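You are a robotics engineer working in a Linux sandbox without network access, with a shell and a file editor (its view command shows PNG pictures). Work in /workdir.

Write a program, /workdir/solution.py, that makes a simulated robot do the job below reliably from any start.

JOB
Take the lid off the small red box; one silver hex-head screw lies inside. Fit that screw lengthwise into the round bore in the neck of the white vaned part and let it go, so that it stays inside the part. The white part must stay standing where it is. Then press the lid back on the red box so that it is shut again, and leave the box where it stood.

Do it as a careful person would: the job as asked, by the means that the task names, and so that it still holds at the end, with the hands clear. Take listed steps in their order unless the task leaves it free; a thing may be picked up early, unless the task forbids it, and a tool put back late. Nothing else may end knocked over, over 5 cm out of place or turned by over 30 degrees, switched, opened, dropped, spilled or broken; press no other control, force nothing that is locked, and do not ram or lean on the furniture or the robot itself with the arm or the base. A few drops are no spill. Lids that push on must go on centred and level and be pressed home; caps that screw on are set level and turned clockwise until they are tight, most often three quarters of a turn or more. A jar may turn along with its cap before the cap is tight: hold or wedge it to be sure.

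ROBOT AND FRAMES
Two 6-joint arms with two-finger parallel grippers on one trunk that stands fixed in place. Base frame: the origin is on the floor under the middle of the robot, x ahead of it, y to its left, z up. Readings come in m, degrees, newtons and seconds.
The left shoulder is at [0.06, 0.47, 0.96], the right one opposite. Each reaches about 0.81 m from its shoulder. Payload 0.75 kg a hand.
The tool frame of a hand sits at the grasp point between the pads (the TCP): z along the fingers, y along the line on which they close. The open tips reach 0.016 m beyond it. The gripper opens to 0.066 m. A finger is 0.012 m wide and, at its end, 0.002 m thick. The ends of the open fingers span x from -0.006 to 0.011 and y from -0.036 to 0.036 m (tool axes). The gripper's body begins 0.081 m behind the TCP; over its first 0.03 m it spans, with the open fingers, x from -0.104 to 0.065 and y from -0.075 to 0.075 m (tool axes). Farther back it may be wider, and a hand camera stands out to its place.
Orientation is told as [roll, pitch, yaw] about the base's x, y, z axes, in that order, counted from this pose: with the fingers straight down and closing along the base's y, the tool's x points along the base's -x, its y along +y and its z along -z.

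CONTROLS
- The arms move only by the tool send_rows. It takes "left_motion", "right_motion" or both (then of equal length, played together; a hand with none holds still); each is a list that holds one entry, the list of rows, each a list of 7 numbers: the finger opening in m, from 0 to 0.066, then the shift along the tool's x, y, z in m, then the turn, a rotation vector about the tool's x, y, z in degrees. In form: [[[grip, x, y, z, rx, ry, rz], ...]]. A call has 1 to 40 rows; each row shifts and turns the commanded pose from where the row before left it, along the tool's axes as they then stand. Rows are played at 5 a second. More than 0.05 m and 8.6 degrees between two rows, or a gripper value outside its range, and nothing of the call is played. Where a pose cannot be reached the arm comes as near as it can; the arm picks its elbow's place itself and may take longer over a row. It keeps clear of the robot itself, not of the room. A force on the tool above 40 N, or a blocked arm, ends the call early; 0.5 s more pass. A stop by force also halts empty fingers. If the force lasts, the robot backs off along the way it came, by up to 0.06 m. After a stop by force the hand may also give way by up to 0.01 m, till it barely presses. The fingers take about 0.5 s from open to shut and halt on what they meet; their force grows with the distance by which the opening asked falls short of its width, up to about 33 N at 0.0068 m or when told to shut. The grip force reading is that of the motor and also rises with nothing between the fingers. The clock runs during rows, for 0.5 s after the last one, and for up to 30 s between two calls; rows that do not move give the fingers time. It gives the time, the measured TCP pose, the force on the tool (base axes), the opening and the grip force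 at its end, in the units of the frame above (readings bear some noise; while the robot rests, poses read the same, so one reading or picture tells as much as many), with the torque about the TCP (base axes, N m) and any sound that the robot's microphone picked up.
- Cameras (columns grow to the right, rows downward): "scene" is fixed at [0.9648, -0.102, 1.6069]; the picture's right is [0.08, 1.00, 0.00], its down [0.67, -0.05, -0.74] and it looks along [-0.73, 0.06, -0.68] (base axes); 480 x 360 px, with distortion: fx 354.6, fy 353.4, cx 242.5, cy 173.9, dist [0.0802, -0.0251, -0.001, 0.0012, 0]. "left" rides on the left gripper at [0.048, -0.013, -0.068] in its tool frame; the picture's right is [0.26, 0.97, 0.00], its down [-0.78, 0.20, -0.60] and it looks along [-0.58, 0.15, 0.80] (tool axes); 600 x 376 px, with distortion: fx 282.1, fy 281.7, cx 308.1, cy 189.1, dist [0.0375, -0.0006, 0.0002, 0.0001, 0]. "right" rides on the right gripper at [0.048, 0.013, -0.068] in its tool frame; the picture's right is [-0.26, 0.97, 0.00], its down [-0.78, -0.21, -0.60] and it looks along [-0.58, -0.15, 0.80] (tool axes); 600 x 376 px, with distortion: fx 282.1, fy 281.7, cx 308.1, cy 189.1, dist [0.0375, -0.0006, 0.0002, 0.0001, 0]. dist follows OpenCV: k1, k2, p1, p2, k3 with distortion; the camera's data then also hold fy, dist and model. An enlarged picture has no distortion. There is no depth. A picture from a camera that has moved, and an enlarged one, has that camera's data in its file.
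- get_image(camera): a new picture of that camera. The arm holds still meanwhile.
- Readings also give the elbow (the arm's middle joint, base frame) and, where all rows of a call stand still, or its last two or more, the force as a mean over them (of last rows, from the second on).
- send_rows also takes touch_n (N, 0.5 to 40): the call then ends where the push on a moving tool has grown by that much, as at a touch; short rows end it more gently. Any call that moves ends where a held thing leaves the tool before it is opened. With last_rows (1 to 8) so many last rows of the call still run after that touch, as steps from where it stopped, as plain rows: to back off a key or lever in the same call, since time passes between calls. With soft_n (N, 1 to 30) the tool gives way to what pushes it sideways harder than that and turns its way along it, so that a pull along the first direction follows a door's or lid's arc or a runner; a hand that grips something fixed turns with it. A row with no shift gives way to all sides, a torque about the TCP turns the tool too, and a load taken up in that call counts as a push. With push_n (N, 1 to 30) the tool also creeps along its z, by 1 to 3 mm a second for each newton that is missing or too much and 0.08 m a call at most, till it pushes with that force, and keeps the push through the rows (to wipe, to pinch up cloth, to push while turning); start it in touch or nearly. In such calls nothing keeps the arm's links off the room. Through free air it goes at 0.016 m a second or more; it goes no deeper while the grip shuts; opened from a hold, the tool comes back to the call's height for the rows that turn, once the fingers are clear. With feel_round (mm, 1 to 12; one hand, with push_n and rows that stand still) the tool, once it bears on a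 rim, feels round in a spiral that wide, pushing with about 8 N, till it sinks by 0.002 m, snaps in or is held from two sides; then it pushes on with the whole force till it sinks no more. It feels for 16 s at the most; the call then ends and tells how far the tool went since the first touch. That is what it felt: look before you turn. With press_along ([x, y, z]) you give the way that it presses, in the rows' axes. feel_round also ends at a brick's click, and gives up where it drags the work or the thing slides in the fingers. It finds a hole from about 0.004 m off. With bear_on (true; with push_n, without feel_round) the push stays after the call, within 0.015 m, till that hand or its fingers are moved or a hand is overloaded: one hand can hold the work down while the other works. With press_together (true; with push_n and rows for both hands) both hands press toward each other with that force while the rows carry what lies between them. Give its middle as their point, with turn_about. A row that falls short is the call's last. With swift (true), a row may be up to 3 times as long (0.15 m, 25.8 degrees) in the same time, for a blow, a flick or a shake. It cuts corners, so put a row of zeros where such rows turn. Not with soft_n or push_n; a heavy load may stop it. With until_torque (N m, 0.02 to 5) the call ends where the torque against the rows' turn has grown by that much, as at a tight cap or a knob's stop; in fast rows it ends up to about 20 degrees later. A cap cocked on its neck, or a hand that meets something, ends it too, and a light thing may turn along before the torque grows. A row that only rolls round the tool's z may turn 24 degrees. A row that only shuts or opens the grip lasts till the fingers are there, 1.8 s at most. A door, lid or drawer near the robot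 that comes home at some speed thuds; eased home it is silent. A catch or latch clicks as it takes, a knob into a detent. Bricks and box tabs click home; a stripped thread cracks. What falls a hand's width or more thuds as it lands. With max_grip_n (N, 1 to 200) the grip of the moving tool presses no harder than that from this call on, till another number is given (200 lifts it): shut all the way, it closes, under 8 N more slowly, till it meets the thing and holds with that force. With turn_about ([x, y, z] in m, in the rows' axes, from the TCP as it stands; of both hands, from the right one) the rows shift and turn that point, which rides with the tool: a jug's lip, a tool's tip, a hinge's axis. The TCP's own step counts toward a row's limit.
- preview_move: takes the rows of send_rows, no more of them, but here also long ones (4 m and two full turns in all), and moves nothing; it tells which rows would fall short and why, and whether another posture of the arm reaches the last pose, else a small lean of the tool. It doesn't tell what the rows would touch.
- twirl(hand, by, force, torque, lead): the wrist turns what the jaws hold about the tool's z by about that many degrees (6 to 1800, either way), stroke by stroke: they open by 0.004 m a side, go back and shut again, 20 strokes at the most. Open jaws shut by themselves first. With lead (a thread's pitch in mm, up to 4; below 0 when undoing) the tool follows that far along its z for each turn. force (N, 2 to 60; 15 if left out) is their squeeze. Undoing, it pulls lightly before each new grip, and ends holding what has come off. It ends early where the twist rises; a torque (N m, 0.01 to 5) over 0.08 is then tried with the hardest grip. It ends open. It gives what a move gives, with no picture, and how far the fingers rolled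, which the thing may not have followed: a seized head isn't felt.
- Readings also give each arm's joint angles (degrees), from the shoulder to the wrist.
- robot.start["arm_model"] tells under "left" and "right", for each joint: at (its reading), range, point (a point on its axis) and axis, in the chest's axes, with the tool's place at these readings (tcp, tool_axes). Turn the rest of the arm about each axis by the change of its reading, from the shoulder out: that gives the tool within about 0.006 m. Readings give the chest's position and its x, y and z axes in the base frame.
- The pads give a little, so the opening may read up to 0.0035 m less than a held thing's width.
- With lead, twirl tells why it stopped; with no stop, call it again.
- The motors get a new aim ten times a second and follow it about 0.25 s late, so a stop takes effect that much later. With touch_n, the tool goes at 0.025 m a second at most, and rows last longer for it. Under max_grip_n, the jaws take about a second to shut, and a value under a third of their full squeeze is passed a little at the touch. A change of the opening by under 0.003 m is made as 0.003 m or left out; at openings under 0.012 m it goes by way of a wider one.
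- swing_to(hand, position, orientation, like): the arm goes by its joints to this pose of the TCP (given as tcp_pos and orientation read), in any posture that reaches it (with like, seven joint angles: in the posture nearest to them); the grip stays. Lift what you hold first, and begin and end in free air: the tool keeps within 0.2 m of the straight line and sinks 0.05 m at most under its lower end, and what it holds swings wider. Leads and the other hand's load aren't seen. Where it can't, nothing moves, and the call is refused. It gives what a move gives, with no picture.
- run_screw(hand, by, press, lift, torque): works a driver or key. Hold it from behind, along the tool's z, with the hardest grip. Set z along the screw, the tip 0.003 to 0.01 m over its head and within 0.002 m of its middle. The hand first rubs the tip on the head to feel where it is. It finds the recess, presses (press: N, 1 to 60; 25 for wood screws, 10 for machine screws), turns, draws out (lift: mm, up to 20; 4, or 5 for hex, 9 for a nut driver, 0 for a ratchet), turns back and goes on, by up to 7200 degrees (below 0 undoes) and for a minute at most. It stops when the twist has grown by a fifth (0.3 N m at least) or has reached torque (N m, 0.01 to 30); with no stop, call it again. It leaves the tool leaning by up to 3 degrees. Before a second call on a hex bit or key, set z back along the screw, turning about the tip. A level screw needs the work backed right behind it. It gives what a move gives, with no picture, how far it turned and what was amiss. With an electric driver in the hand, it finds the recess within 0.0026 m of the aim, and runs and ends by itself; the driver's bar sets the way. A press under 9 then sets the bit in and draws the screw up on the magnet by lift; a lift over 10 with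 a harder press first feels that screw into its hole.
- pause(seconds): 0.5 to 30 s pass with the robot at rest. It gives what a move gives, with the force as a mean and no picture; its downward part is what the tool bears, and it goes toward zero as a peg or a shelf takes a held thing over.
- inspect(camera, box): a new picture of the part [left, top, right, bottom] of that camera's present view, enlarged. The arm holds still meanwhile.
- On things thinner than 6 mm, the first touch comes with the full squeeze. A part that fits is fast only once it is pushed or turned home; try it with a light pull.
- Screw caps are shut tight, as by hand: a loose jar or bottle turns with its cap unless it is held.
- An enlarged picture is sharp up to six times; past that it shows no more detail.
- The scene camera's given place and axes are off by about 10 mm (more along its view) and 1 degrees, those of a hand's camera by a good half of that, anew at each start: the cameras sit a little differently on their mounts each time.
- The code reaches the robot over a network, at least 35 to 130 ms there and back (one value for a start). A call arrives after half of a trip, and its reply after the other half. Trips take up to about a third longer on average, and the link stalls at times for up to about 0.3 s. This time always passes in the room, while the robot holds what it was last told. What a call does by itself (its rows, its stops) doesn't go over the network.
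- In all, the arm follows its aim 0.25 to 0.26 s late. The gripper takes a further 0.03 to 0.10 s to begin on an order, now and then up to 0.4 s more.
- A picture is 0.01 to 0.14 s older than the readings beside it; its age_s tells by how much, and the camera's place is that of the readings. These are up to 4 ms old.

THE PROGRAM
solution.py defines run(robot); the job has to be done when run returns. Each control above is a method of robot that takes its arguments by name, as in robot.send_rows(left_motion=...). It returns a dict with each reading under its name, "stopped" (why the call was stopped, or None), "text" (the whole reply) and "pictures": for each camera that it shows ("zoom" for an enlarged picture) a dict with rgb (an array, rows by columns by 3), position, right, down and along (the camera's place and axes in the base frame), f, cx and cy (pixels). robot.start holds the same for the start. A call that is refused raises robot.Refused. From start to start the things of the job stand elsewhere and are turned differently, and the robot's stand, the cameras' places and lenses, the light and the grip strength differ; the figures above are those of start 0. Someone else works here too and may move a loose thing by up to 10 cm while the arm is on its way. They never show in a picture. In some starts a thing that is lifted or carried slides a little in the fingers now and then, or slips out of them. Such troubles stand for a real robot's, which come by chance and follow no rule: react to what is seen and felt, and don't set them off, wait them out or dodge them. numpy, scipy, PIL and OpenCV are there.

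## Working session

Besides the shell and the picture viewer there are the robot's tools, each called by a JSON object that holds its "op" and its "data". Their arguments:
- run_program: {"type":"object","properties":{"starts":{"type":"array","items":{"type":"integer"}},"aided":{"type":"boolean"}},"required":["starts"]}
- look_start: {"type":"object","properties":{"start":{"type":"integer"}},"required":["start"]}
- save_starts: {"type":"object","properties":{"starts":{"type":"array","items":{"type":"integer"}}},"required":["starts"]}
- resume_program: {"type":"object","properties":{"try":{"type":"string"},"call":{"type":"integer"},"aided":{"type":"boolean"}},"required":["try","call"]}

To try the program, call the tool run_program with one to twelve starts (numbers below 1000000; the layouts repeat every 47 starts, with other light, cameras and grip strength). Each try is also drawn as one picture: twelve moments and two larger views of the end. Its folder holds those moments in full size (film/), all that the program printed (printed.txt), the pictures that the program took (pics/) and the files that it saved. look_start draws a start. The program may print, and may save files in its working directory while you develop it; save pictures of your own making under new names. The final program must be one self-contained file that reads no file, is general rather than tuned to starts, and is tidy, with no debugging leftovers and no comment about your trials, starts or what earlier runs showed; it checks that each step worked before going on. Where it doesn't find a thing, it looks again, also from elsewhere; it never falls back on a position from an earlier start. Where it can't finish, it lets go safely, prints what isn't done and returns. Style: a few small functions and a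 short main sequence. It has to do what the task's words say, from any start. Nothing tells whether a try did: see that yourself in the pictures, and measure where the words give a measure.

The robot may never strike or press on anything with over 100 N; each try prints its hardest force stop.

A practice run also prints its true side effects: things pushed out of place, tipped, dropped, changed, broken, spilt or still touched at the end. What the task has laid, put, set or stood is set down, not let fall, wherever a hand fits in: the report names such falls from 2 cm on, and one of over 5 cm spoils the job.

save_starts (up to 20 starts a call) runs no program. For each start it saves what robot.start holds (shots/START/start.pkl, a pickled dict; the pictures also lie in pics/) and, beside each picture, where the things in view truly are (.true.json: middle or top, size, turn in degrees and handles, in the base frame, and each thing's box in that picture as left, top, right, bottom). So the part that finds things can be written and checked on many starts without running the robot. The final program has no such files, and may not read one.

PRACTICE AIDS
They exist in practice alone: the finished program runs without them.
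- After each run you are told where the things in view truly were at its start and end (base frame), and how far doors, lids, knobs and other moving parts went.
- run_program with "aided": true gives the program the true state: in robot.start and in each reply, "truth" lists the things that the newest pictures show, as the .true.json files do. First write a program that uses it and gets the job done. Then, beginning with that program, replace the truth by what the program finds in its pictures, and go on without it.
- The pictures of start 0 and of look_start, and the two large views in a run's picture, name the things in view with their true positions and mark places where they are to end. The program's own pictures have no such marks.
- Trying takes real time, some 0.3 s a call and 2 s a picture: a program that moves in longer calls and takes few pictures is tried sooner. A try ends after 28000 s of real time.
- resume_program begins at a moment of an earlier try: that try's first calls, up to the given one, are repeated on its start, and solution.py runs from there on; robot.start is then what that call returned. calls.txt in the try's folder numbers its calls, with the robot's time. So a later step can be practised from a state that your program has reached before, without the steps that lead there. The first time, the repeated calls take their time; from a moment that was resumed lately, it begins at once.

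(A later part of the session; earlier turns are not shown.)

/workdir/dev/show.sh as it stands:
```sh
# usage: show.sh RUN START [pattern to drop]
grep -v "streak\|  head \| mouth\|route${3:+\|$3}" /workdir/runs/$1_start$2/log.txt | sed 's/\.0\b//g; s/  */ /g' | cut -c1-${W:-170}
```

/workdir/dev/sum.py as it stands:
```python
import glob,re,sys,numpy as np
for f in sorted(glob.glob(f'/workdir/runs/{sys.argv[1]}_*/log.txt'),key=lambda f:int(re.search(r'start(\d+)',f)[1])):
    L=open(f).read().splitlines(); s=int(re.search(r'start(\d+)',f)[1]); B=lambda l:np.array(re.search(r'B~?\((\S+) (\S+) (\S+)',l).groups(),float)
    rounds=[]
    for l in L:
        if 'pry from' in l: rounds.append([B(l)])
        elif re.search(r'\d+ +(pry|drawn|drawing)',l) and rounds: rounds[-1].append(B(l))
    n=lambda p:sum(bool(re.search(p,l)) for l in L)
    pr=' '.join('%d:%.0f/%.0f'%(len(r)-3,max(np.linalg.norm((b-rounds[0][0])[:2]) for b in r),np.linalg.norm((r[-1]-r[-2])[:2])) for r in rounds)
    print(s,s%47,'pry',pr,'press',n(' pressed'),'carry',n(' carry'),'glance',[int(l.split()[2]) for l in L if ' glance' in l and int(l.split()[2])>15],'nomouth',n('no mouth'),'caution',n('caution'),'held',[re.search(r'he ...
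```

{"op": "run_program", "data": {"starts": [176,177,178,179,180,181,182,183,184,185,186,187], "aided": true}}

```text
start 176: the program ran to its end; ended at 360 s after 186 calls; force stops 0; side effects: none; picture: runs/134_start176/film.png
truly, at the start (base frame, m): parts box middle [0.43, -0.133, 0.802], turned -90.0 degrees; calibration master middle [0.513, 0.076, 0.86], turned 1.0 degrees; parts box lid middle [0.43, -0.133, 0.835], turned -90.0 degrees; data plug middle [0.6, 0.226, 1.226], turned -120.0 degrees; wing nut middle [0.37, 0.217, 0.79], turned -90.0 degrees; camera box data socket middle [0.629, 0.209, 1.226], slid to -0.0 (shut 0.0, open 0.0); trigger plug middle [0.609, 0.231, 1.268], turned -120.0 degrees; green data cable middle [0.604, 0.291, 1.241]; camera box trigger socket middle [0.637, 0.215, 1.268], slid to 0.0 (shut 0.0, open 0.0); grey trigger cable middle [0.604, 0.282, 1.27]; swirler casting middle [0.62, -0.045, 0.86], turned -170.0 degrees
truly, at the end (base frame, m): parts box middle [0.431, -0.133, 0.802], turned -88.0 degrees; calibration master middle [0.513, 0.076, 0.86], turned 1.0 degrees; green data cable middle [0.604, 0.291, 1.241]; data plug middle [0.6, 0.226, 1.226], turned -120.0 degrees; grey trigger cable middle [0.604, 0.282, 1.27]; wing nut middle [0.37, 0.217, 0.79], turned -90.0 degrees; black link cable middle [0.657, 0.389, 1.161]; trigger plug middle [0.609, 0.231, 1.268], turned -120.0 degrees; parts box lid middle [0.431, -0.133, 0.835], turned -88.0 degrees; camera box data socket middle [0.629, 0.209, 1.226], slid to -0.0 (shut 0.0, open 0.0); camera box trigger socket middle [0.637, 0.215, 1.268], slid to 0.0 (shut 0.0, open 0.0)
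truly, parts that move: camera box data socket slides from 0 (shut) to 0 (open) mm: -0 at the start, -0 to -0 on the way, -0 at the end; camera box trigger socket slides from 0 (shut) to 0 (open) mm: 0 at the start, 0 to 0 on the way, 0 at the end
cpu 11 sim 359.8 calls 186 | B(431.0 -133.0 802.0 y-88 t0) L(431.0 -133.0 835.0 y-88 t0) S~(515.0 73.0 834.0 y-80 t94) W(513.0 76.0 860.0 y1 t0)

start 177: the program ran to its end; ended at 429 s after 218 calls; force stops 0; side effects: none; picture: runs/134_start177/film.png
truly, at the start (base frame, m): parts box middle [0.48, -0.106, 0.802], turned -90.0 degrees; calibration master middle [0.467, 0.152, 0.86], turned -89.0 degrees; parts box lid middle [0.48, -0.106, 0.835], turned -90.0 degrees; wing nut middle [0.42, 0.244, 0.79], turned -90.0 degrees; data plug middle [0.65, 0.276, 1.226], turned -120.0 degrees
truly, at the end (base frame, m): parts box middle [0.481, -0.107, 0.802], turned -90.0 degrees; calibration master middle [0.467, 0.152, 0.86], turned -89.0 degrees; green data cable middle [0.654, 0.341, 1.241]; data plug middle [0.65, 0.276, 1.226], turned -120.0 degrees; grey trigger cable middle [0.654, 0.332, 1.27]; trigger plug middle [0.659, 0.281, 1.268], turned -120.0 degrees; parts box lid middle [0.481, -0.107, 0.835], turned -90.0 degrees; camera box data socket middle [0.679, 0.259, 1.226], slid to -0.0 (shut 0.0, open 0.0)
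truly, parts that move: camera box data socket slides from 0 (shut) to 0 (open) mm: -0 at the start, -0 to -0 on the way, -0 at the end
cpu 11 sim 428.7 calls 218 | B(481.0 -107.0 802.0 y-90 t0) L(481.0 -107.0 835.0 y-90 t0) S~(470.0 153.0 834.0 y-30 t94) W(467.0 152.0 860.0 y-89 t0)

start 178: the program ran to its end; ended at 458 s after 242 calls; force stops 0; side effects: none; picture: runs/134_start178/film.png
truly, at the start (base frame, m): parts box middle [0.43, -0.082, 0.802], turned -90.0 degrees; calibration master middle [0.446, 0.108, 0.86], turned -44.0 degrees; parts box lid middle [0.43, -0.082, 0.835], turned -90.0 degrees; wing nut middle [0.37, 0.268, 0.79], turned -90.0 degrees; swirler casting middle [0.62, 0.055, 0.86], turned -170.0 degrees
truly, at the end (base frame, m): parts box middle [0.433, -0.08, 0.802], turned -90.0 degrees; calibration master middle [0.446, 0.108, 0.86], turned -44.0 degrees; wing nut middle [0.37, 0.268, 0.79], turned -90.0 degrees; parts box lid middle [0.433, -0.08, 0.835], turned -89.0 degrees
cpu 12 sim 458.3 calls 242 | B(433.0 -80.0 802.0 y-90 t0) L(433.0 -80.0 835.0 y-89 t0) S~(444.0 107.0 834.0 y142 t94) W(446.0 108.0 860.0 y-44 t0)

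start 179: the program ran to its end; ended at 367 s after 170 calls; force stops 0; side effects: none; picture: runs/134_start179/film.png
truly, at the start (base frame, m): parts box middle [0.38, 0.081, 0.802], turned -90.0 degrees; calibration master middle [0.435, 0.383, 0.86], turned -174.0 degrees; data plug middle [0.55, 0.326, 1.226], turned -120.0 degrees; green data cable middle [0.554, 0.391, 1.241]; camera box data socket middle [0.579, 0.309, 1.226], slid to -0.0 (shut 0.0, open 0.0); trigger plug middle [0.559, 0.331, 1.268], turned -120.0 degrees; grey trigger cable middle [0.554, 0.382, 1.27]; camera box trigger socket middle [0.587, 0.315, 1.268], slid to 0.0 (shut 0.0, open 0.0); black link cable middle [0.607, 0.489, 1.161]; wing nut middle [0.32, 0.431, 0.79], turned -90.0 degrees; parts box lid middle [0.38, 0.081, 0.835], turned -90.0 degrees; scanner box middle [0.705, 0.342, 1.23], turned -120.0 degrees; batch card middle [0.55, -0.67, 0.891], turned -85.0 degrees
truly, at the end (base frame, m): parts box middle [0.385, 0.087, 0.802], turned -89.0 degrees; calibration master middle [0.435, 0.383, 0.86], turned -174.0 degrees; data plug middle [0.55, 0.326, 1.226], turned -120.0 degrees; green data cable middle [0.554, 0.391, 1.241]; grey trigger cable middle [0.554, 0.382, 1.27]; trigger plug middle [0.559, 0.331, 1.268], turned -120.0 degrees; camera box data socket middle [0.579, 0.309, 1.226], slid to -0.0 (shut 0.0, open 0.0); wing nut middle [0.32, 0.431, 0.79], turned -90.0 degrees; camera box trigger socket middle [0.587, 0.315, 1.268], slid to 0.0 (shut 0.0, open 0.0); black link cable middle [0.607, 0.489, 1.161]; parts box lid middle [0.385, 0.087, 0.835], turned -89.0 degrees
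truly, parts that move: camera box data socket slides from 0 (shut) to 0 (open) mm: -0 at the start, -0 to -0 on the way, -0 at the end; camera box trigger socket slides from 0 (shut) to 0 (open) mm: 0 at the start, 0 to 0 on the way, 0 at the end; spray can button slides from 0 (shut) to 4 (open) mm: -0 at the start, -0 to -0 on the way, -0 at the end
cpu 11 sim 366.7 calls 170 | B(385.0 87.0 802.0 y-89 t0) L(385.0 87.0 835.0 y-89 t0) S~(432.0 381.0 834.0 y-128 t94) W(435.0 383.0 860.0 y-174 t0)

start 180: the program ran to its end; ended at 567 s after 305 calls; force stops 0; side effects: none; picture: runs/134_start180/film.png
truly, at the start (base frame, m): parts box middle [0.38, -0.125, 0.802], turned -90.0 degrees; calibration master middle [0.325, 0.11, 0.86], turned -93.0 degrees; parts box lid middle [0.38, -0.125, 0.835], turned -90.0 degrees; wing nut middle [0.32, 0.225, 0.79], turned -90.0 degrees; swirler casting middle [0.57, 0.005, 0.86], turned -170.0 degrees; swirler casting middle [0.56, -0.135, 0.86], turned 170.0 degrees
truly, at the end (base frame, m): parts box middle [0.379, -0.125, 0.802], turned -90.0 degrees; calibration master middle [0.325, 0.11, 0.86], turned -93.0 degrees; parts box lid middle [0.379, -0.125, 0.835], turned -90.0 degrees
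take_lid_off: the lid did not come off
cpu 16 sim 566.9 calls 305 | B(379.0 -125.0 802.0 y-90 t0) L(379.0 -125.0 835.0 y-90 t0) S~(325.0 108.0 834.0 y-57 t94) W(325.0 110.0 860.0 y-93 t0)

start 181: the program ran to its end; ended at 572 s after 299 calls; force stops 0; side effects: none; picture: runs/134_start181/film.png
truly, at the start (base frame, m): parts box middle [0.48, -0.065, 0.802], turned -90.0 degrees; calibration master middle [0.404, 0.184, 0.86], turned 148.0 degrees; parts box lid middle [0.48, -0.065, 0.835], turned -90.0 degrees; wing nut middle [0.42, 0.285, 0.79], turned -90.0 degrees; green data cable middle [0.654, 0.291, 1.241]
truly, at the end (base frame, m): parts box middle [0.487, -0.061, 0.802], turned -90.0 degrees; calibration master middle [0.407, 0.103, 0.86], turned 149.0 degrees; wing nut middle [0.42, 0.285, 0.79], turned -90.0 degrees; green data cable middle [0.654, 0.291, 1.241]
take_lid_off: something has moved beside the white part
cpu 18 sim 572.1 calls 299 | B(487.0 -61.0 802.0 y-90 t0) L~(487.0 -61.0 835.0 y-90 t0) S~(409.0 101.0 834.0 y-96 t94) W(407.0 103.0 860.0 y149 t0)

start 182: the program ran to its end; ended at 476 s after 254 calls; force stops 0; side effects: none; picture: runs/134_start182/film.png
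truly, at the start (base frame, m): parts box middle [0.43, 0.052, 0.802], turned -90.0 degrees; calibration master middle [0.353, 0.188, 0.86], turned 97.0 degrees; parts box lid middle [0.43, 0.052, 0.835], turned -90.0 degrees; wing nut middle [0.37, 0.402, 0.79], turned -90.0 degrees
truly, at the end (base frame, m): parts box middle [0.429, 0.056, 0.802], turned -90.0 degrees; calibration master middle [0.353, 0.188, 0.86], turned 97.0 degrees
cpu 17 sim 476.4 calls 254 | B(429.0 56.0 802.0 y-90 t0) L~(429.0 56.0 835.0 y-91 t0) S~(350.0 191.0 834.0 y145 t94) W(353.0 188.0 860.0 y97 t0)

start 183: the program ran to its end; ended at 482 s after 286 calls; force stops 0; side effects: none; picture: runs/134_start183/film.png
truly, at the start (base frame, m): parts box middle [0.43, -0.223, 0.802], turned -90.0 degrees; calibration master middle [0.438, -0.062, 0.86], turned -13.0 degrees; green data cable middle [0.604, 0.341, 1.241]; black link cable middle [0.657, 0.439, 1.161]; data plug middle [0.6, 0.276, 1.226], turned -120.0 degrees; camera box data socket middle [0.629, 0.259, 1.226], slid to -0.0 (shut 0.0, open 0.0); parts box lid middle [0.43, -0.223, 0.835], turned -90.0 degrees; spray can button middle [0.605, 0.665, 0.927], slid to -0.0 (shut 0.0, open 0.004)
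truly, at the end (base frame, m): parts box middle [0.431, -0.223, 0.802], turned -89.0 degrees; calibration master middle [0.438, -0.062, 0.86], turned -13.0 degrees; green data cable middle [0.604, 0.341, 1.241]; parts box lid middle [0.431, -0.223, 0.835], turned 91.0 degrees; data plug middle [0.6, 0.276, 1.226], turned -120.0 degrees; camera box data socket middle [0.629, 0.259, 1.226], slid to -0.0 (shut 0.0, open 0.0); black link cable middle [0.657, 0.439, 1.161]; wing nut middle [0.37, 0.127, 0.79], turned -90.0 degrees
truly, parts that move: camera box data socket slides from 0 (shut) to 0 (open) mm: -0 at the start, -0 to -0 on the way, -0 at the end; spray can button slides from 0 (shut) to 4 (open) mm: -0 at the start, -0 to -0 on the way, -0 at the end
cpu 14 sim 481.8 calls 286 | B(431.0 -223.0 802.0 y-89 t0) L(431.0 -223.0 835.0 y91 t0) S~(438.0 -62.0 834.0 y-82 t94) W(438.0 -62.0 860.0 y-13 t0)

start 184: the program ran to its end; ended at 488 s after 296 calls; force stops 0; side effects: none; picture: runs/134_start184/film.png
truly, at the start (base frame, m): parts box middle [0.43, -0.172, 0.802], turned -90.0 degrees; calibration master middle [0.403, -0.046, 0.86], turned 4.0 degrees; green data cable middle [0.604, 0.341, 1.241]; grey trigger cable middle [0.604, 0.332, 1.27]; data plug middle [0.6, 0.276, 1.226], turned -120.0 degrees; parts box lid middle [0.43, -0.172, 0.835], turned -90.0 degrees; spray can button middle [0.605, 0.665, 0.927], slid to -0.0 (shut 0.0, open 0.004); black scanner lead middle [0.712, 0.497, 0.937]; matting spray can middle [0.605, 0.665, 0.848], turned -90.0 degrees; scanner box middle [0.755, 0.292, 1.23], turned -120.0 degrees; swirler casting middle [0.61, -0.135, 0.86], turned 170.0 degrees; wing nut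 middle [0.37, 0.178, 0.79], turned -90.0 degrees
truly, at the end (base frame, m): parts box middle [0.43, -0.172, 0.802], turned -90.0 degrees; calibration master middle [0.403, -0.046, 0.86], turned 4.0 degrees; green data cable middle [0.604, 0.341, 1.241]; data plug middle [0.6, 0.276, 1.226], turned -120.0 degrees; grey trigger cable middle [0.604, 0.332, 1.27]; parts box lid middle [0.43, -0.172, 0.835], turned -90.0 degrees; wing nut middle [0.37, 0.178, 0.79], turned -90.0 degrees
truly, parts that move: spray can button slides from 0 (shut) to 4 (open) mm: -0 at the start, -0 to -0 on the way, -0 at the end
cpu 20 sim 487.6 calls 296 | B(430.0 -172.0 802.0 y-90 t0) L(430.0 -172.0 835.0 y-90 t0) S~(401.0 -49.0 834.0 y-79 t94) W(403.0 -46.0 860.0 y4 t0)

start 185: the program ran to its end; ended at 451 s after 227 calls; force stops 0; side effects: none; picture: runs/134_start185/film.png
truly, at the start (base frame, m): parts box middle [0.38, -0.102, 0.802], turned -90.0 degrees; calibration master middle [0.385, 0.061, 0.86], turned -93.0 degrees; parts box lid middle [0.38, -0.102, 0.835], turned -90.0 degrees; wing nut middle [0.32, 0.248, 0.79], turned -90.0 degrees; swirler casting middle [0.57, 0.055, 0.86], turned -170.0 degrees; swirler casting middle [0.56, -0.085, 0.86], turned 170.0 degrees
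truly, at the end (base frame, m): parts box middle [0.381, -0.1, 0.802], turned -90.0 degrees; calibration master middle [0.329, 0.111, 0.86], turned -92.0 degrees; wing nut middle [0.32, 0.248, 0.79], turned -90.0 degrees; parts box lid middle [0.381, -0.1, 0.835], turned -90.0 degrees
take_lid_off: the white part has been moved
cpu 25 sim 451.1 calls 227 | B(381.0 -100.0 802.0 y-90 t0) L(381.0 -100.0 835.0 y-90 t0) S~(328.0 112.0 834.0 y-109 t94) W(329.0 111.0 860.0 y-92 t0)

start 186: the program ran to its end; ended at 457 s after 222 calls; force stops 0; side effects: none; picture: runs/134_start186/film.png
truly, at the start (base frame, m): parts box middle [0.43, -0.22, 0.802], turned -90.0 degrees; calibration master middle [0.398, 0.034, 0.86], turned 72.0 degrees; green data cable middle [0.604, 0.341, 1.241]; grey trigger cable middle [0.604, 0.332, 1.27]; black link cable middle [0.657, 0.439, 1.161]; data plug middle [0.6, 0.276, 1.226], turned -120.0 degrees; parts box lid middle [0.43, -0.22, 0.835], turned -90.0 degrees; trigger plug middle [0.609, 0.281, 1.268], turned -120.0 degrees; camera box data socket middle [0.629, 0.259, 1.226], slid to -0.0 (shut 0.0, open 0.0); camera box trigger socket middle [0.637, 0.265, 1.268], slid to 0.0 (shut 0.0, open 0.0); spray can button middle [0.605, 0.665, 0.927], slid to -0.0 (shut 0.0, open 0.004)
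truly, at the end (base frame, m): parts box middle [0.428, -0.219, 0.802], turned -91.0 degrees; calibration master middle [0.398, 0.034, 0.86], turned 72.0 degrees; parts box lid middle [0.428, -0.219, 0.835], turned -90.0 degrees; green data cable middle [0.604, 0.341, 1.241]; data plug middle [0.6, 0.276, 1.226], turned -120.0 degrees; grey trigger cable middle [0.604, 0.332, 1.27]; trigger plug middle [0.609, 0.281, 1.268], turned -120.0 degrees; camera box data socket middle [0.629, 0.259, 1.226], slid to -0.0 (shut 0.0, open 0.0); black link cable middle [0.657, 0.439, 1.161]; camera box trigger socket middle [0.637, 0.265, 1.268], slid to 0.0 (shut 0.0, open 0.0); wing nut middle [0.37, 0.13, 0.79], turned -90.0 degrees
truly, parts that move: camera box data socket slides from 0 (shut) to 0 (open) mm: -0 at the start, -0 to -0 on the way, -0 at the end; camera box trigger socket slides from 0 (shut) to 0 (open) mm: 0 at the start, 0 to 0 on the way, 0 at the end; spray can button slides from 0 (shut) to 4 (open) mm: -0 at the start, -0 to -0 on the way, -0 at the end
cpu 15 sim 457.4 calls 222 | B(428.0 -219.0 802.0 y-91 t0) L(428.0 -219.0 835.0 y-90 t0) S(396.0 33.0 834.0 y-88 t94) W(398.0 34.0 860.0 y72 t0)

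start 187: the program ran to its end; ended at 533 s after 267 calls; force stops 0; side effects: none; picture: runs/134_start187/film.png
truly, at the start (base frame, m): parts box middle [0.414, -0.1, 0.802], turned -90.0 degrees; calibration master middle [0.422, 0.069, 0.86], turned 46.0 degrees; data plug middle [0.55, 0.226, 1.226], turned -120.0 degrees; parts box lid middle [0.414, -0.1, 0.835], turned -90.0 degrees; trigger plug middle [0.559, 0.231, 1.268], turned -120.0 degrees; green data cable middle [0.554, 0.291, 1.241]; grey trigger cable middle [0.554, 0.282, 1.27]; wing nut middle [0.354, 0.25, 0.79], turned -90.0 degrees; swirler casting middle [0.56, -0.185, 0.86], turned 170.0 degrees; swirler casting middle [0.57, -0.045, 0.86], turned -170.0 degrees
truly, at the end (base frame, m): parts box middle [0.414, -0.098, 0.802], turned -91.0 degrees; calibration master middle [0.414, 0.136, 0.86], turned 44.0 degrees; green data cable middle [0.554, 0.291, 1.241]; data plug middle [0.55, 0.226, 1.226], turned -120.0 degrees; grey trigger cable middle [0.554, 0.282, 1.27]; trigger plug middle [0.559, 0.231, 1.268], turned -120.0 degrees; parts box lid middle [0.414, -0.098, 0.835], turned -90.0 degrees; swirler casting middle [0.56, -0.185, 0.86], turned 170.0 degrees; black scanner lead middle [0.662, 0.447, 0.937]
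truly, parts that move: spray can button slides from 0 (shut) to 4 (open) mm: -0 at the start, -0 to -0 on the way, -0 at the end
take_lid_off: the white part has been moved
cpu 17 sim 533.0 calls 267 | B(414.0 -98.0 802.0 y-91 t0) L(414.0 -98.0 835.0 y-90 t0) S~(413.0 134.0 834.0 y-72 t94) W(414.0 136.0 860.0 y44 t0)
```

```bash
cd /workdir && python3 dev/sum.py 134; W=170 bash dev/show.sh 134 180 | sed -n 1,110p
```

```text
176 35 pry 3:4/5 press 1 carry 0 glance [] nomouth 0 caution 0 held ['[,1.5,-0.,-1.4]'] trouble 0
177 36 pry 6:19/0 press 1 carry 2 glance [] nomouth 1 caution 0 held ['[-0.2,0.2,0.,]'] trouble 0
178 37 pry 6:20/4 press 1 carry 2 glance [] nomouth 0 caution 0 held ['[,3.,,0.,-10.6]'] trouble 0
179 38 pry 2:9/0 press 1 carry 0 glance [] nomouth 0 caution 0 held ['[,1.2,0.1,-0.4]'] trouble 0
180 39 pry 10:14/13 10:9/9 10:13/13 3:7/0 press 1 carry 2 glance [] nomouth 0 caution 0 held ['[,0.1,-0.7,-0.2]'] trouble 1
181 40 pry 5:14/0 press 1 carry 3 glance [200] nomouth 0 caution 0 held ['[-1.2,0.1,-1.9]'] trouble 1
182 41 pry 2:12/0 press 1 carry 1 glance [] nomouth 0 caution 0 held ['[,4.,,0.1,-4.3]'] trouble 0
183 42 pry 3:8/0 press 1 carry 2 glance [] nomouth 0 caution 0 held ['[-0.9,0.1,-5.3]'] trouble 0
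184 43 pry 2:7/0 press 3 carry 2 glance [] nomouth 0 caution 0 held ['[,3.2,-0.3,0.1]'] trouble 0
185 44 pry 3:11/1 press 1 carry 3 glance [78] nomouth 0 caution 0 held ['[,0.,,0.,-13.9]'] trouble 1
186 45 pry 3:8/0 press 1 carry 2 glance [] nomouth 0 caution 0 held ['[,0.6,-0.1,0.2]'] trouble 0
187 46 pry 3:8/0 press 3 carry 3 glance [255] nomouth 0 caution 0 held ['[,0.8,0.1,-0.3]'] trouble 1
 45 calibrated 10 0.85 [ 0.2 -0.1 -0. -0.1 -1.6 4.5] [-0.9 -0.3 0.4 1.1 -0.2 -0.8]
 45 done survey B(380 -125 802 y-90 t0) L(380 -125 835 y-90 t0) W(325 110 860 y-93 t0)
 45 carry right [ 30. -30.] 20
 47 located box right [-2. -0.7] -0.2 [-0. -0.1 0. 0.2 0.3 0. ] ('off', array([ 1.4, -2.2]))
 54 gripped lid 0.0488 B(381 -124 803 y-90 t0) L(381 -125 836 y-90 t0) W(325 110 860 y-93 t0)
 62 plan right [ 65.5 46. 84.4 64.3 -22.6 -96.2] 62 0
 65 located box right [-3.3 -2.3] 0.4 [-0. -0.1 0.1 0.3 0.7 0. ] ('off', array([-1.8, -3.8]))
 70 gripped lid 0.0488 B(411 -155 803 y-69 t0) L(411 -155 836 y-69 t0) W(325 110 860 y-93 t0)
 88 located box left [0.8 3.6] -0.2 [ 0. -0.3 0.4 0.1 0.9 -0.4] ('off', array([-1. , -1.3]))
 94 pry from B(413 -154 810 y-69 t0) L(413 -154 843 y-69 t0) W(325 110 860 y-93 t0)
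 95 pry 5 0 4 [2.4 0.8 1.2] B(414 -155 810 y-69 t0) L(414 -155 843 y-69 t0) W(32
 96 pry 8 0 4 [6. 1.9 6.3] B(417 -158 810 y-70 t1) L(416 -158 843 y-70 t1) W(32
 97 pry 9 0 4 [ 8.8 3.6 10.1] B(419 -160 813 y-70 t1) L(419 -160 846 y-70 t1) W(32
 98 pry 9 0 4 [11.4 5.1 14.7] B(422 -162 817 y-70 t1) L(421 -162 850 y-70 t1) W(32
 99 pry 9 0.01 0 [13.5 6.3 16.4] B(424 -163 819 y-70 t1) L(423 -163 852 y-70 t1) W(32
100 pry 9 -0.01 0 [12.9 4.8 17. ] B(423 -163 819 y-69 t1) L(422 -163 852 y-69 t1) W(32
101 pry 9 0.01 0 [13.5 4.5 17.3] B(423 -164 819 y-69 t1) L(422 -164 852 y-69 t1) W(32
102 pry 9 -0.01 0 [13.3 2.9 17.7] B(422 -164 820 y-68 t1) L(422 -164 853 y-69 t1) W(32
103 pry 9 0.01 0 [13.8 2.7 17.8] B(422 -164 820 y-68 t1) L(422 -164 853 y-68 t1) W(32
104 pry 9 -0.01 0 [13.8 1.8 17.9] B(422 -164 820 y-68 t1) L(422 -164 853 y-68 t1) W(32
104 drawing back B(422 -164 820 y-68 t1) L(422 -164 853 y-68 t1) W(32
106 drawn back B(415 -153 820 y-69 t1) L(414 -153 853 y-69 t1) W(32
108 settled [ 2.2 1.3 15.8] B(415 -153 820 y-69 t1) L(415 -153 853 y-69 t1) W(32
113 pry from B(412 -154 805 y-69 t1) L(412 -155 838 y-69 t1) W(325 110 860 y-93 t0)
114 pry 5 0 4 [0.8 0.8 1.9] B(411 -154 805 y-69 t1) L(412 -155 838 y-69 t1) W(32
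115 pry 8 0 4 [4.9 2.3 7.3] B(414 -158 804 y-69 t0) L(414 -158 837 y-69 t0) W(32
116 pry 9 0 4 [6.5 3.2 9.3] B(415 -159 804 y-69 t0) L(415 -159 837 y-69 t0) W(32
117 pry 9 0 4 [9. 4.2 9.8] B(416 -160 805 y-70 t0) L(416 -160 837 y-70 t0) W(32
118 pry 9 0.01 4 [11. 4.9 10.1] B(418 -162 805 y-70 t0) L(418 -162 838 y-70 t0) W(32
119 pry 9 -0.01 4 [10.2 4.2 10.4] B(417 -161 805 y-69 t0) L(417 -162 838 y-69 t0) W(32
120 pry 9 0.01 4 [11.4 4.6 11.9] B(418 -162 806 y-69 t0) L(418 -162 839 y-69 t0) W(32
121 pry 9 -0.01 4 [10.9 3.1 12.2] B(417 -162 806 y-69 t0) L(417 -162 839 y-69 t0) W(32
122 pry 9 0.01 4 [11.9 3.5 13.2] B(418 -162 807 y-69 t0) L(418 -163 840 y-69 t0) W(32
123 pry 9 -0.01 4 [11.4 2.7 14.1] B(417 -162 808 y-69 t0) L(417 -162 841 y-69 t0) W(32
123 drawing back B(417 -162 808 y-69 t0) L(417 -162 841 y-69 t0) W(32
125 drawn back B(412 -155 805 y-69 t1) L(412 -156 838 y-69 t1) W(32
127 settled [-0. -0.7 0.2] B(412 -155 805 y-69 t1) L(412 -155 838 y-69 t1) W(32
132 pry from B(413 -154 808 y-69 t0) L(413 -155 841 y-69 t0) W(325 110 860 y-93 t0)
133 pry 5 0 4 [-1.1 1.3 -1.7] B(412 -154 809 y-69 t0) L(413 -154 842 y-69 t0) W(32
134 pry 8 0 4 [2. 2.7 2.6] B(414 -155 809 y-69 t0) L(414 -156 842 y-69 t0) W(32
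135 pry 9 0 4 [6. 3.4 8.6] B(417 -159 809 y-69 t0) L(417 -159 842 y-69 t0) W(32
136 pry 9 0 4 [ 8.9 4.8 12.9] B(419 -161 813 y-69 t1) L(419 -161 846 y-69 t1) W(32
137 pry 9 0.01 4 [12.9 7.6 17.6] B(423 -163 818 y-69 t1) L(423 -163 851 y-69 t1) W(32
138 pry 9 -0.01 0 [11.8 5.4 18.1] B(422 -163 818 y-69 t1) L(422 -163 851 y-69 t1) W(32
139 pry 9 0.01 0 [12.6 5.6 18.1] B(423 -163 818 y-69 t1) L(422 -163 851 y-69 t1) W(32
140 pry 9 -0.01 0 [12.5 3.8 18.4] B(422 -163 818 y-68 t1) L(422 -163 851 y-68 t1) W(32
141 pry 9 0.01 0 [12.8 3.4 18.4] B(422 -164 818 y-68 t1) L(422 -164 851 y-68 t1) W(32
142 pry 9 -0.01 0 [12.7 0.1 18. ] B(422 -164 818 y-68 t1) L(421 -164 851 y-68 t1) W(32
142 drawing back B(422 -164 818 y-68 t1) L(421 -164 851 y-68 t1) W(32
144 drawn back B(415 -153 819 y-68 t1) L(415 -153 851 y-68 t1) W(32
146 settled [ 2.5 2. 14.2] B(415 -152 819 y-68 t1) L(414 -153 852 y-68 t1) W(32
take_lid_off: the lid did not come off
146 B(415 -152 819 y-68 t1) L(414 -153 852 y-68 t1) W(325 110 860 y-93 t0)
160 done clear_hands B(414 -151 802 y-69 t0) L(414 -151 835 y-69 t0) W(325 110 860 y-93 t0)
160 plan right [ 65.8 45.7 84.9 64.5 -23.1 -96. ] 62 0
162 located box right [4.1 1.9] 0.7 [ 0. -0.1 0. 0.2 0.3 0. ] ('off', array([ 1.1, -2.6]))
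169 gripped lid 0.0488 B(415 -151 803 y-69 t0) L(415 -151 835 y-69 t0) W(325 110 860 y-93 t0)
185 located box left [-2.4 2.1] -0.1 [-0. -0.4 0.4 0. 1.2 -0.5] ('off', array([-2.3, -1.6]))
191 pry from B(416 -150 808 y-69 t0) L(416 -150 841 y-69 t0) W(325 110 860 y-93 t0)
192 pry 5 0 4 [ 0.9 -1.9 -1.2] B(417 -150 808 y-69 t0) L(416 -150 841 y-69 t0) W(32
193 pry 8 0 4 [4.7 1.8 4.1] B(419 -152 809 y-69 t1) L(419 -152 842 y-69 t1) W(32
 TEXT 194 heard: pop
194 pry 9 0 4 [ 9.3 2.9 10.1] B(420 -154 802 y-69 t0) L(421 -154 844 y-69 t1) W(32
194 drawing back B(420 -154 802 y-69 t0) L(421 -154 844 y-69 t1) W(32
196 drawn back B(420 -154 802 y-69 t0) L(417 -149 845 y-69 t1) W(32
198 settled [2.6 1.3 8.7] B(420 -154 802 y-69 t0) L(417 -149 846 y-69 t1) W(32
199 lifted B(420 -154 802 y-69 t0) L(417 -149 871 y-69 t1) W(325 110 860 y-93 t0)
205 laid lid [-100. -40.] B(420 -154 802 y-69 t0) L(314 -192 790 y-69 t0) W(325 110 860 y-93 t0)
208 done take_lid_off B(420 -154 802 y-69 t0) L(315 -192 790 y-69 t0) W(325 110 860 y-93 t0)
210 screw True [ 0.9 11.3] -1.3 B(420 -154 802 y-69 t0) L(315 -192 790 y-69 t0) S(416 -142 793 y-69 t0) W(325 110 860 y-93 t0)
213 located box right [1.9 1.5] 0.1 [ 0. 0.1 0.1 -0. 0.1 0. ] ('off', array([ 1.4, -3. ]))
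220 at screw right [ -0.1 -13.2 17.4] [ 0.7 7.9 -56.4] [ 0.7 -0.5 0.3] B(420 -154 802 y-69 t0) L(315 -192 790 y-69 t0) S(416 -142 793 y-69 t0) W(325 110 860 y-93 t0)
222 gripped screw 0.0084 B(420 -154 802 y-69 t0) L(315 -192 790 y-69 t0) S(416 -142 793 y-71 t0) W(325 110 860 y-93 t0)
236 over bore B(420 -154 802 y-69 t0) L(315 -192 790 y-69 t0) S(325 113 980 y74 t82) W(325 110 860 y-93 t0)
238 in bore 0.0084 [-1.2 -0.3 -4.2] B(420 -154 802 y-69 t0) L(315 -192 790 y-69 t0) S(323 112 935 y77 t82) W(325 110 860 y-93 t0)
240 released 0.0264 B(420 -154 802 y-69 t0) L(315 -192 790 y-69 t0) S(325 108 834 y-57 t94) W(325 110 860 y-93 t0)
241 released 0 B(420 -154 802 y-69 t0) L(315 -192 790 y-69 t0) S(325 108 834 y-57 t94) W(325 110 860 y-93 t0)
249 clutter [30, 4, 0, 0]
249 done fit_screw B(420 -154 802 y-69 t0) L(315 -192 790 y-69 t0) S~(325 108 834 y-57 t94) W(325 110 860 y-93 t0)
253 shutting right 0
256 located box right [ 2.5 -0.1] 0 [ 0. 0.1 0. -0.3 -0.1 -0. ] ('off', array([ 3.8, -3.1]))
258 located lid right [-0.5 -0.7] -0 [ 0. -0.2 0. 0.2 0.7 -0. ] ('off', array([-1.6, -3.8]))
265 gripped lid 0.0488 B(420 -154 802 y-69 t0) L(314 -193 790 y-69 t0) S~(325 108 834 y-57 t94) W(325 110 860 y-93 t0)
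268 held lid [ 0.1 -0.7 -0.2] [1.2 0.3 0.1] [0.1 0.2 0.2]
271 landed [ 0.4 1. -0.8] B(422 -152 802 y-69 t0) L(422 -152 836 y-69 t1) S~(325
 TEXT 273 heard: snap
273 pressed 14 [ 0.2 0.6 -2.3] B(421 -152 802 y-69 t0) L(421 -152 835 y-69 t1) S~(325
276 done put_lid_on B(418 -145 802 y-69 t0) L(418 -145 835 y-69 t0) S~(325 108 834 y-57 t94) W(325 110 860 y-93 t0)
281 located box right [-6.6 5.7] -0.3 [-0.1 -0.2 0.1 0.1 0.8 -0. ] ('off', array([-0.8, -6.4]))
283 carry right [-35.8 24.2] -21
285 located box right [2.7 3.9] 0 [-0. -0.1 0. 0.2 0.1 0. ] ('off', array([ 1.9, -2.5]))
292 gripped lid 0.0488 B(416 -147 803 y-68 t0) L(416 -147 836 y-68 t0) S~(325 108 834 y-57 t94) W(325 110 860 y-93 t0)
302 located box right [-0.7 0.1] 0.4 [-0. -0.1 0. 0.3 0.2 0. ] ('off', array([ 1.7, -2.1]))
303 done put_box_back B(379 -125 802 y-90 t0) L(379 -125 835 y-90 t0) S~(325 108 834 y-57 t94) W(325 110 860 y-93 t0)
305 done clear_hands B(379 -125 802 y-90 t0) L(379 -125 835 y-90 t0) S~(325 108 834 y-57 t94) W(325 110 860 y-93 t0)
cpu 16 sim 566.9 calls 305
```

{"op": "run_program", "data": {"starts": [188,189,190,191,192,193,194,195,196,197,198,199], "aided": true}}

```text
start 188: the program ran to its end; ended at 363 s after 191 calls; force stops 0; side effects: none; picture: runs/135_start188/film.png
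truly, at the start (base frame, m): parts box middle [0.43, 0.073, 0.802], turned -90.0 degrees; calibration master middle [0.367, 0.327, 0.86], turned 79.0 degrees; wing nut middle [0.37, 0.423, 0.79], turned -90.0 degrees; parts box lid middle [0.43, 0.073, 0.835], turned -90.0 degrees
truly, at the end (base frame, m): parts box middle [0.435, 0.075, 0.802], turned -89.0 degrees; calibration master middle [0.367, 0.327, 0.86], turned 79.0 degrees; parts box lid middle [0.435, 0.075, 0.835], turned -89.0 degrees
cpu 14 sim 362.7 calls 191 | B(435.0 75.0 802.0 y-89 t0) L(435.0 75.0 835.0 y-89 t0) S~(365.0 323.0 834.0 y-113 t94) W(367.0 327.0 860.0 y79 t0)

start 189: the program ran to its end; ended at 411 s after 219 calls; force stops 0; side effects: none; picture: runs/135_start189/film.png
truly, at the start (base frame, m): parts box middle [0.38, -0.11, 0.802], turned -90.0 degrees; calibration master middle [0.433, 0.131, 0.86], turned 160.0 degrees; parts box lid middle [0.38, -0.11, 0.835], turned -90.0 degrees; data plug middle [0.55, 0.276, 1.226], turned -120.0 degrees; trigger plug middle [0.559, 0.281, 1.268], turned -120.0 degrees; wing nut middle [0.32, 0.24, 0.79], turned -90.0 degrees; swirler casting middle [0.57, 0.005, 0.86], turned -170.0 degrees; swirler casting middle [0.56, -0.135, 0.86], turned 170.0 degrees; green data cable middle [0.554, 0.341, 1.241]; grey trigger cable middle [0.554, 0.332, 1.27]
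truly, at the end (base frame, m): parts box middle [0.381, -0.111, 0.802], turned -91.0 degrees; calibration master middle [0.433, 0.131, 0.86], turned 160.0 degrees; green data cable middle [0.554, 0.341, 1.241]; data plug middle [0.55, 0.276, 1.226], turned -120.0 degrees; grey trigger cable middle [0.554, 0.332, 1.27]; trigger plug middle [0.559, 0.281, 1.268], turned -120.0 degrees; parts box lid middle [0.381, -0.111, 0.835], turned -90.0 degrees
cpu 13 sim 411.4 calls 219 | B(381.0 -111.0 802.0 y-91 t0) L(381.0 -111.0 835.0 y-90 t0) S(432.0 128.0 834.0 y-83 t94) W(433.0 131.0 860.0 y160 t0)

start 190: the program ran to its end; ended at 455 s after 230 calls; force stops 0; side effects: none; picture: runs/135_start190/film.png
truly, at the start (base frame, m): parts box middle [0.43, 0.11, 0.802], turned -90.0 degrees; calibration master middle [0.466, 0.252, 0.86], turned -6.0 degrees; data plug middle [0.6, 0.276, 1.226], turned -120.0 degrees; green data cable middle [0.604, 0.341, 1.241]; grey trigger cable middle [0.604, 0.332, 1.27]; trigger plug middle [0.609, 0.281, 1.268], turned -120.0 degrees; camera box data socket middle [0.629, 0.259, 1.226], slid to -0.0 (shut 0.0, open 0.0); camera box trigger socket middle [0.637, 0.265, 1.268], slid to 0.0 (shut 0.0, open 0.0); black link cable middle [0.657, 0.439, 1.161]; parts box lid middle [0.43, 0.11, 0.835], turned -90.0 degrees; wing nut middle [0.37, 0.46, 0.79], turned -90.0 degrees
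truly, at the end (base frame, m): parts box middle [0.431, 0.112, 0.802], turned -91.0 degrees; calibration master middle [0.466, 0.252, 0.86], turned -6.0 degrees; green data cable middle [0.604, 0.341, 1.241]; data plug middle [0.6, 0.276, 1.226], turned -120.0 degrees; grey trigger cable middle [0.604, 0.332, 1.27]; trigger plug middle [0.609, 0.281, 1.268], turned -120.0 degrees; camera box data socket middle [0.629, 0.259, 1.226], slid to -0.0 (shut 0.0, open 0.0); black link cable middle [0.657, 0.439, 1.161]; camera box trigger socket middle [0.637, 0.265, 1.268], slid to 0.0 (shut 0.0, open 0.0); parts box lid middle [0.431, 0.112, 0.835], turned -90.0 degrees
truly, parts that move: camera box data socket slides from 0 (shut) to 0 (open) mm: -0 at the start, -0 to -0 on the way, -0 at the end; camera box trigger socket slides from 0 (shut) to 0 (open) mm: 0 at the start, 0 to 0 on the way, 0 at the end; spray can button slides from 0 (shut) to 4 (open) mm: -0 at the start, -0 to -0 on the way, -0 at the end
cpu 15 sim 455.2 calls 230 | B(431.0 112.0 802.0 y-91 t0) L(431.0 112.0 835.0 y-90 t0) S~(465.0 253.0 834.0 y-12 t94) W(466.0 252.0 860.0 y-6 t0)

start 191: the program ran to its end; ended at 464 s after 220 calls; force stops 0; side effects: none; picture: runs/135_start191/film.png
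truly, at the start (base frame, m): parts box middle [0.48, -0.289, 0.802], turned -90.0 degrees; calibration master middle [0.512, 0.006, 0.86], turned -34.0 degrees; green data cable middle [0.654, 0.291, 1.241]; parts box lid middle [0.48, -0.289, 0.835], turned -90.0 degrees; grey trigger cable middle [0.654, 0.282, 1.27]; spray can button middle [0.655, 0.615, 0.927], slid to -0.0 (shut 0.0, open 0.004); data plug middle [0.65, 0.226, 1.226], turned -120.0 degrees; trigger plug middle [0.659, 0.231, 1.268], turned -120.0 degrees; camera box data socket middle [0.679, 0.209, 1.226], slid to -0.0 (shut 0.0, open 0.0); matting spray can middle [0.655, 0.615, 0.848], turned -90.0 degrees; black scanner lead middle [0.762, 0.447, 0.937]; camera box trigger socket middle [0.687, 0.215, 1.268], slid to 0.0 (shut 0.0, open 0.0); gauge block middle [0.42, 0.77, 0.794], turned -85.0 degrees
truly, at the end (base frame, m): parts box middle [0.479, -0.288, 0.802], turned -90.0 degrees; calibration master middle [0.512, 0.006, 0.86], turned -34.0 degrees; parts box lid middle [0.479, -0.288, 0.835], turned -90.0 degrees; green data cable middle [0.654, 0.291, 1.241]; data plug middle [0.65, 0.226, 1.226], turned -120.0 degrees; grey trigger cable middle [0.654, 0.282, 1.27]; trigger plug middle [0.659, 0.231, 1.268], turned -120.0 degrees; camera box data socket middle [0.679, 0.209, 1.226], slid to -0.0 (shut 0.0, open 0.0)
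truly, parts that move: spray can button slides from 0 (shut) to 4 (open) mm: -0 at the start, -0 to -0 on the way, -0 at the end; camera box data socket slides from 0 (shut) to 0 (open) mm: -0 at the start, -0 to -0 on the way, -0 at the end; camera box trigger socket slides from 0 (shut) to 0 (open) mm: 0 at the start, 0 to 0 on the way, 0 at the end
take_lid_off: something has moved beside the white part
cpu 17 sim 464.1 calls 220 | B(479.0 -288.0 802.0 y-90 t0) L(479.0 -288.0 835.0 y-90 t0) S(513.0 6.0 834.0 y-127 t94) W(512.0 6.0 860.0 y-34 t0)

start 192: the program ran to its end; ended at 431 s after 201 calls; force stops 0; side effects: none; picture: runs/135_start192/film.png
truly, at the start (base frame, m): parts box middle [0.43, -0.064, 0.802], turned -90.0 degrees; calibration master middle [0.486, 0.24, 0.86], turned 27.0 degrees; parts box lid middle [0.43, -0.064, 0.835], turned -90.0 degrees; wing nut middle [0.37, 0.286, 0.79], turned -90.0 degrees; data plug middle [0.6, 0.326, 1.226], turned -120.0 degrees; camera box data socket middle [0.629, 0.309, 1.226], slid to -0.0 (shut 0.0, open 0.0); trigger plug middle [0.609, 0.331, 1.268], turned -120.0 degrees; swirler casting middle [0.61, -0.085, 0.86], turned 170.0 degrees; camera box trigger socket middle [0.637, 0.315, 1.268], slid to 0.0 (shut 0.0, open 0.0); green data cable middle [0.604, 0.391, 1.241]
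truly, at the end (base frame, m): parts box middle [0.43, -0.064, 0.802], turned -90.0 degrees; calibration master middle [0.486, 0.24, 0.86], turned 28.0 degrees; data plug middle [0.6, 0.326, 1.226], turned -120.0 degrees; green data cable middle [0.604, 0.391, 1.241]; wing nut middle [0.37, 0.286, 0.79], turned -90.0 degrees; grey trigger cable middle [0.604, 0.382, 1.27]; trigger plug middle [0.609, 0.331, 1.268], turned -120.0 degrees; camera box data socket middle [0.629, 0.309, 1.226], slid to -0.0 (shut 0.0, open 0.0); camera box trigger socket middle [0.637, 0.315, 1.268], slid to 0.0 (shut 0.0, open 0.0); parts box lid middle [0.43, -0.064, 0.835], turned -90.0 degrees
truly, parts that move: camera box data socket slides from 0 (shut) to 0 (open) mm: -0 at the start, -0 to -0 on the way, -0 at the end; camera box trigger socket slides from 0 (shut) to 0 (open) mm: 0 at the start, 0 to 0 on the way, 0 at the end
cpu 60 sim 430.8 calls 201 | B(430.0 -64.0 802.0 y-90 t0) L(430.0 -64.0 835.0 y-90 t0) S(487.0 240.0 834.0 y-92 t94) W(486.0 240.0 860.0 y28 t0)

start 193: the program ran to its end; ended at 464 s after 250 calls; force stops 0; side effects: none; picture: runs/135_start193/film.png
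truly, at the start (base frame, m): parts box middle [0.43, 0.116, 0.802], turned -90.0 degrees; calibration master middle [0.376, 0.307, 0.86], turned 61.0 degrees; data plug middle [0.6, 0.326, 1.226], turned -120.0 degrees; trigger plug middle [0.609, 0.331, 1.268], turned -120.0 degrees; camera box data socket middle [0.629, 0.309, 1.226], slid to -0.0 (shut 0.0, open 0.0); camera box trigger socket middle [0.637, 0.315, 1.268], slid to 0.0 (shut 0.0, open 0.0); wing nut middle [0.37, 0.466, 0.79], turned -90.0 degrees; parts box lid middle [0.43, 0.116, 0.835], turned -90.0 degrees; scanner box middle [0.755, 0.342, 1.23], turned -120.0 degrees; black scanner lead middle [0.712, 0.547, 0.937]; batch card middle [0.6, -0.67, 0.891], turned -85.0 degrees
truly, at the end (base frame, m): parts box middle [0.432, 0.115, 0.802], turned -90.0 degrees; calibration master middle [0.376, 0.307, 0.86], turned 61.0 degrees; data plug middle [0.6, 0.326, 1.226], turned -120.0 degrees; green data cable middle [0.604, 0.391, 1.241]; wing nut middle [0.37, 0.466, 0.79], turned -90.0 degrees; trigger plug middle [0.609, 0.331, 1.268], turned -120.0 degrees; camera box data socket middle [0.629, 0.309, 1.226], slid to -0.0 (shut 0.0, open 0.0); camera box trigger socket middle [0.637, 0.315, 1.268], slid to 0.0 (shut 0.0, open 0.0); parts box lid middle [0.432, 0.115, 0.835], turned -90.0 degrees
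truly, parts that move: camera box data socket slides from 0 (shut) to 0 (open) mm: -0 at the start, -0 to -0 on the way, -0 at the end; camera box trigger socket slides from 0 (shut) to 0 (open) mm: 0 at the start, 0 to 0 on the way, 0 at the end; spray can button slides from 0 (shut) to 4 (open) mm: -0 at the start, -0 to -0 on the way, -0 at the end
cpu 21 sim 464.4 calls 250 | B(432.0 115.0 802.0 y-90 t0) L(432.0 115.0 835.0 y-90 t0) S~(374.0 307.0 834.0 y-134 t94) W(376.0 307.0 860.0 y61 t0)

start 194: the program ran to its end; ended at 503 s after 293 calls; force stops 0; side effects: none; picture: runs/135_start194/film.png
truly, at the start (base frame, m): parts box middle [0.43, -0.024, 0.802], turned -90.0 degrees; calibration master middle [0.465, 0.121, 0.86], turned -125.0 degrees; parts box lid middle [0.43, -0.024, 0.835], turned -90.0 degrees; wing nut middle [0.37, 0.326, 0.79], turned -90.0 degrees
truly, at the end (base frame, m): parts box middle [0.432, -0.025, 0.802], turned -90.0 degrees; calibration master middle [0.465, 0.121, 0.86], turned -125.0 degrees
truly, parts that move: spray can button slides from 0 (shut) to 4 (open) mm: -0 at the start, -0 to -0 on the way, -0 at the end
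fit_screw: stopped in row 7 (right hand): the held thing left the tool; the commanded pose is now the measured
cpu 16 sim 502.6 calls 293 | B(432.0 -25.0 802.0 y-90 t0) L~(432.0 -25.0 835.0 y-90 t0) S~(464.0 117.0 834.0 y-92 t94) W(465.0 121.0 860.0 y-125 t0)

start 195: the program ran to its end; ended at 445 s after 265 calls; force stops 0; side effects: none; picture: runs/135_start195/film.png
truly, at the start (base frame, m): parts box middle [0.43, -0.253, 0.802], turned -90.0 degrees; calibration master middle [0.48, -0.02, 0.86], turned -146.0 degrees; black link cable middle [0.657, 0.389, 1.161]; parts box lid middle [0.43, -0.253, 0.835], turned -90.0 degrees; spray can button middle [0.605, 0.615, 0.927], slid to -0.0 (shut 0.0, open 0.004)
truly, at the end (base frame, m): parts box middle [0.431, -0.253, 0.802], turned -90.0 degrees; calibration master middle [0.48, -0.02, 0.86], turned -146.0 degrees; parts box lid middle [0.431, -0.253, 0.835], turned -90.0 degrees; wing nut middle [0.37, 0.097, 0.79], turned -90.0 degrees
truly, parts that move: spray can button slides from 0 (shut) to 4 (open) mm: -0 at the start, -0 to -0 on the way, -0 at the end; camera box data socket slides from 0 (shut) to 0 (open) mm: -0 at the start, -0 to -0 on the way, -0 at the end; camera box trigger socket slides from 0 (shut) to 0 (open) mm: 0 at the start, 0 to 0 on the way, 0 at the end
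cpu 15 sim 445.2 calls 265 | B(431.0 -253.0 802.0 y-90 t0) L(431.0 -253.0 835.0 y-90 t0) S~(484.0 -20.0 834.0 y28 t94) W(480.0 -20.0 860.0 y-146 t0)

start 196: the program ran to its end; ended at 373 s after 186 calls; force stops 0; side effects: none; picture: runs/135_start196/film.png
truly, at the start (base frame, m): parts box middle [0.42, -0.1, 0.802], turned -90.0 degrees; calibration master middle [0.499, 0.147, 0.86], turned 124.0 degrees; parts box lid middle [0.42, -0.1, 0.835], turned -90.0 degrees; wing nut middle [0.36, 0.25, 0.79], turned -90.0 degrees; data plug middle [0.65, 0.226, 1.226], turned -120.0 degrees; green data cable middle [0.654, 0.291, 1.241]
truly, at the end (base frame, m): parts box middle [0.421, -0.1, 0.802], turned -90.0 degrees; calibration master middle [0.499, 0.147, 0.86], turned 124.0 degrees; wing nut middle [0.36, 0.25, 0.79], turned -90.0 degrees; green data cable middle [0.654, 0.291, 1.241]; data plug middle [0.65, 0.226, 1.226], turned -120.0 degrees; parts box lid middle [0.421, -0.1, 0.835], turned -89.0 degrees
cpu 12 sim 372.7 calls 186 | B(421.0 -100.0 802.0 y-90 t0) L(421.0 -100.0 835.0 y-89 t0) S~(499.0 144.0 834.0 y-72 t94) W(499.0 147.0 860.0 y124 t0)

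start 197: the program ran to its end; ended at 496 s after 306 calls; force stops 0; side effects: none; picture: runs/135_start197/film.png
truly, at the start (base frame, m): parts box middle [0.48, -0.099, 0.802], turned -90.0 degrees; calibration master middle [0.503, 0.1, 0.86], turned 89.0 degrees; parts box lid middle [0.48, -0.099, 0.835], turned -90.0 degrees; wing nut middle [0.42, 0.251, 0.79], turned -90.0 degrees
truly, at the end (base frame, m): parts box middle [0.478, -0.097, 0.802], turned -90.0 degrees; calibration master middle [0.503, 0.1, 0.86], turned 89.0 degrees; parts box lid middle [0.478, -0.097, 0.835], turned -90.0 degrees
truly, parts that move: camera box data socket slides from 0 (shut) to 0 (open) mm: -0 at the start, -0 to -0 on the way, -0 at the end
cpu 15 sim 495.5 calls 306 | B(478.0 -97.0 802.0 y-90 t0) L(478.0 -97.0 835.0 y-90 t0) S~(500.0 99.0 834.0 y158 t94) W(503.0 100.0 860.0 y89 t0)

start 198: the program ran to its end; ended at 1304 s after 633 calls; force stops 0; side effects: red box/cap on the floor; picture: runs/135_start198/film.png
truly, at the start (base frame, m): parts box middle [0.372, 0.0, 0.802], turned -90.0 degrees; calibration master middle [0.457, 0.15, 0.86], turned 33.0 degrees; parts box lid middle [0.372, 0.0, 0.835], turned -90.0 degrees; wing nut middle [0.312, 0.35, 0.79], turned -90.0 degrees; swirler casting middle [0.61, -0.085, 0.86], turned 170.0 degrees
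truly, at the end (base frame, m): parts box middle [0.374, 0.006, 0.802], turned -92.0 degrees; calibration master middle [0.457, 0.15, 0.86], turned 33.0 degrees
truly, parts that move: camera box data socket slides from 0 (shut) to 0 (open) mm: -0 at the start, -0 to -0 on the way, -0 at the end
put_lid_on: stopped in row 40 (left hand): the held thing left the tool; the commanded pose is now the measure
put_lid_on: the fingers missed the lid
put_lid_on: the left hand has no clear way
put_lid_on: the fingers missed the lid
put_lid_on: the fingers missed the lid
put_lid_on: the left hand has no clear way
put_lid_on: the fingers missed the lid
Not done: put_lid_on
cpu 35 sim 1304.2 calls 633 | B(374.0 6.0 802.0 y-92 t0) L~(331.0 158.0 805.0 y-87 t0) S~(452.0 149.0 834.0 y-156 t94) W(457.0 150.0 860.0 y33 t0)

start 199: the program ran to its end; ended at 434 s after 197 calls; force stops 0; side effects: none; picture: runs/135_start199/film.png
truly, at the start (base frame, m): parts box middle [0.43, -0.105, 0.802], turned -90.0 degrees; calibration master middle [0.378, 0.124, 0.86], turned -100.0 degrees; parts box lid middle [0.43, -0.105, 0.835], turned -90.0 degrees; wing nut middle [0.37, 0.245, 0.79], turned -90.0 degrees; swirler casting middle [0.62, 0.005, 0.86], turned -170.0 degrees; swirler casting middle [0.61, -0.135, 0.86], turned 170.0 degrees
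truly, at the end (base frame, m): parts box middle [0.432, -0.104, 0.802], turned -90.0 degrees; calibration master middle [0.378, 0.124, 0.86], turned -100.0 degrees; wing nut middle [0.37, 0.245, 0.79], turned -90.0 degrees; parts box lid middle [0.432, -0.104, 0.835], turned -90.0 degrees
cpu 22 sim 433.6 calls 197 | B(432.0 -104.0 802.0 y-90 t0) L(432.0 -104.0 835.0 y-90 t0) S~(379.0 125.0 834.0 y-58 t94) W(378.0 124.0 860.0 y-100 t0)
```

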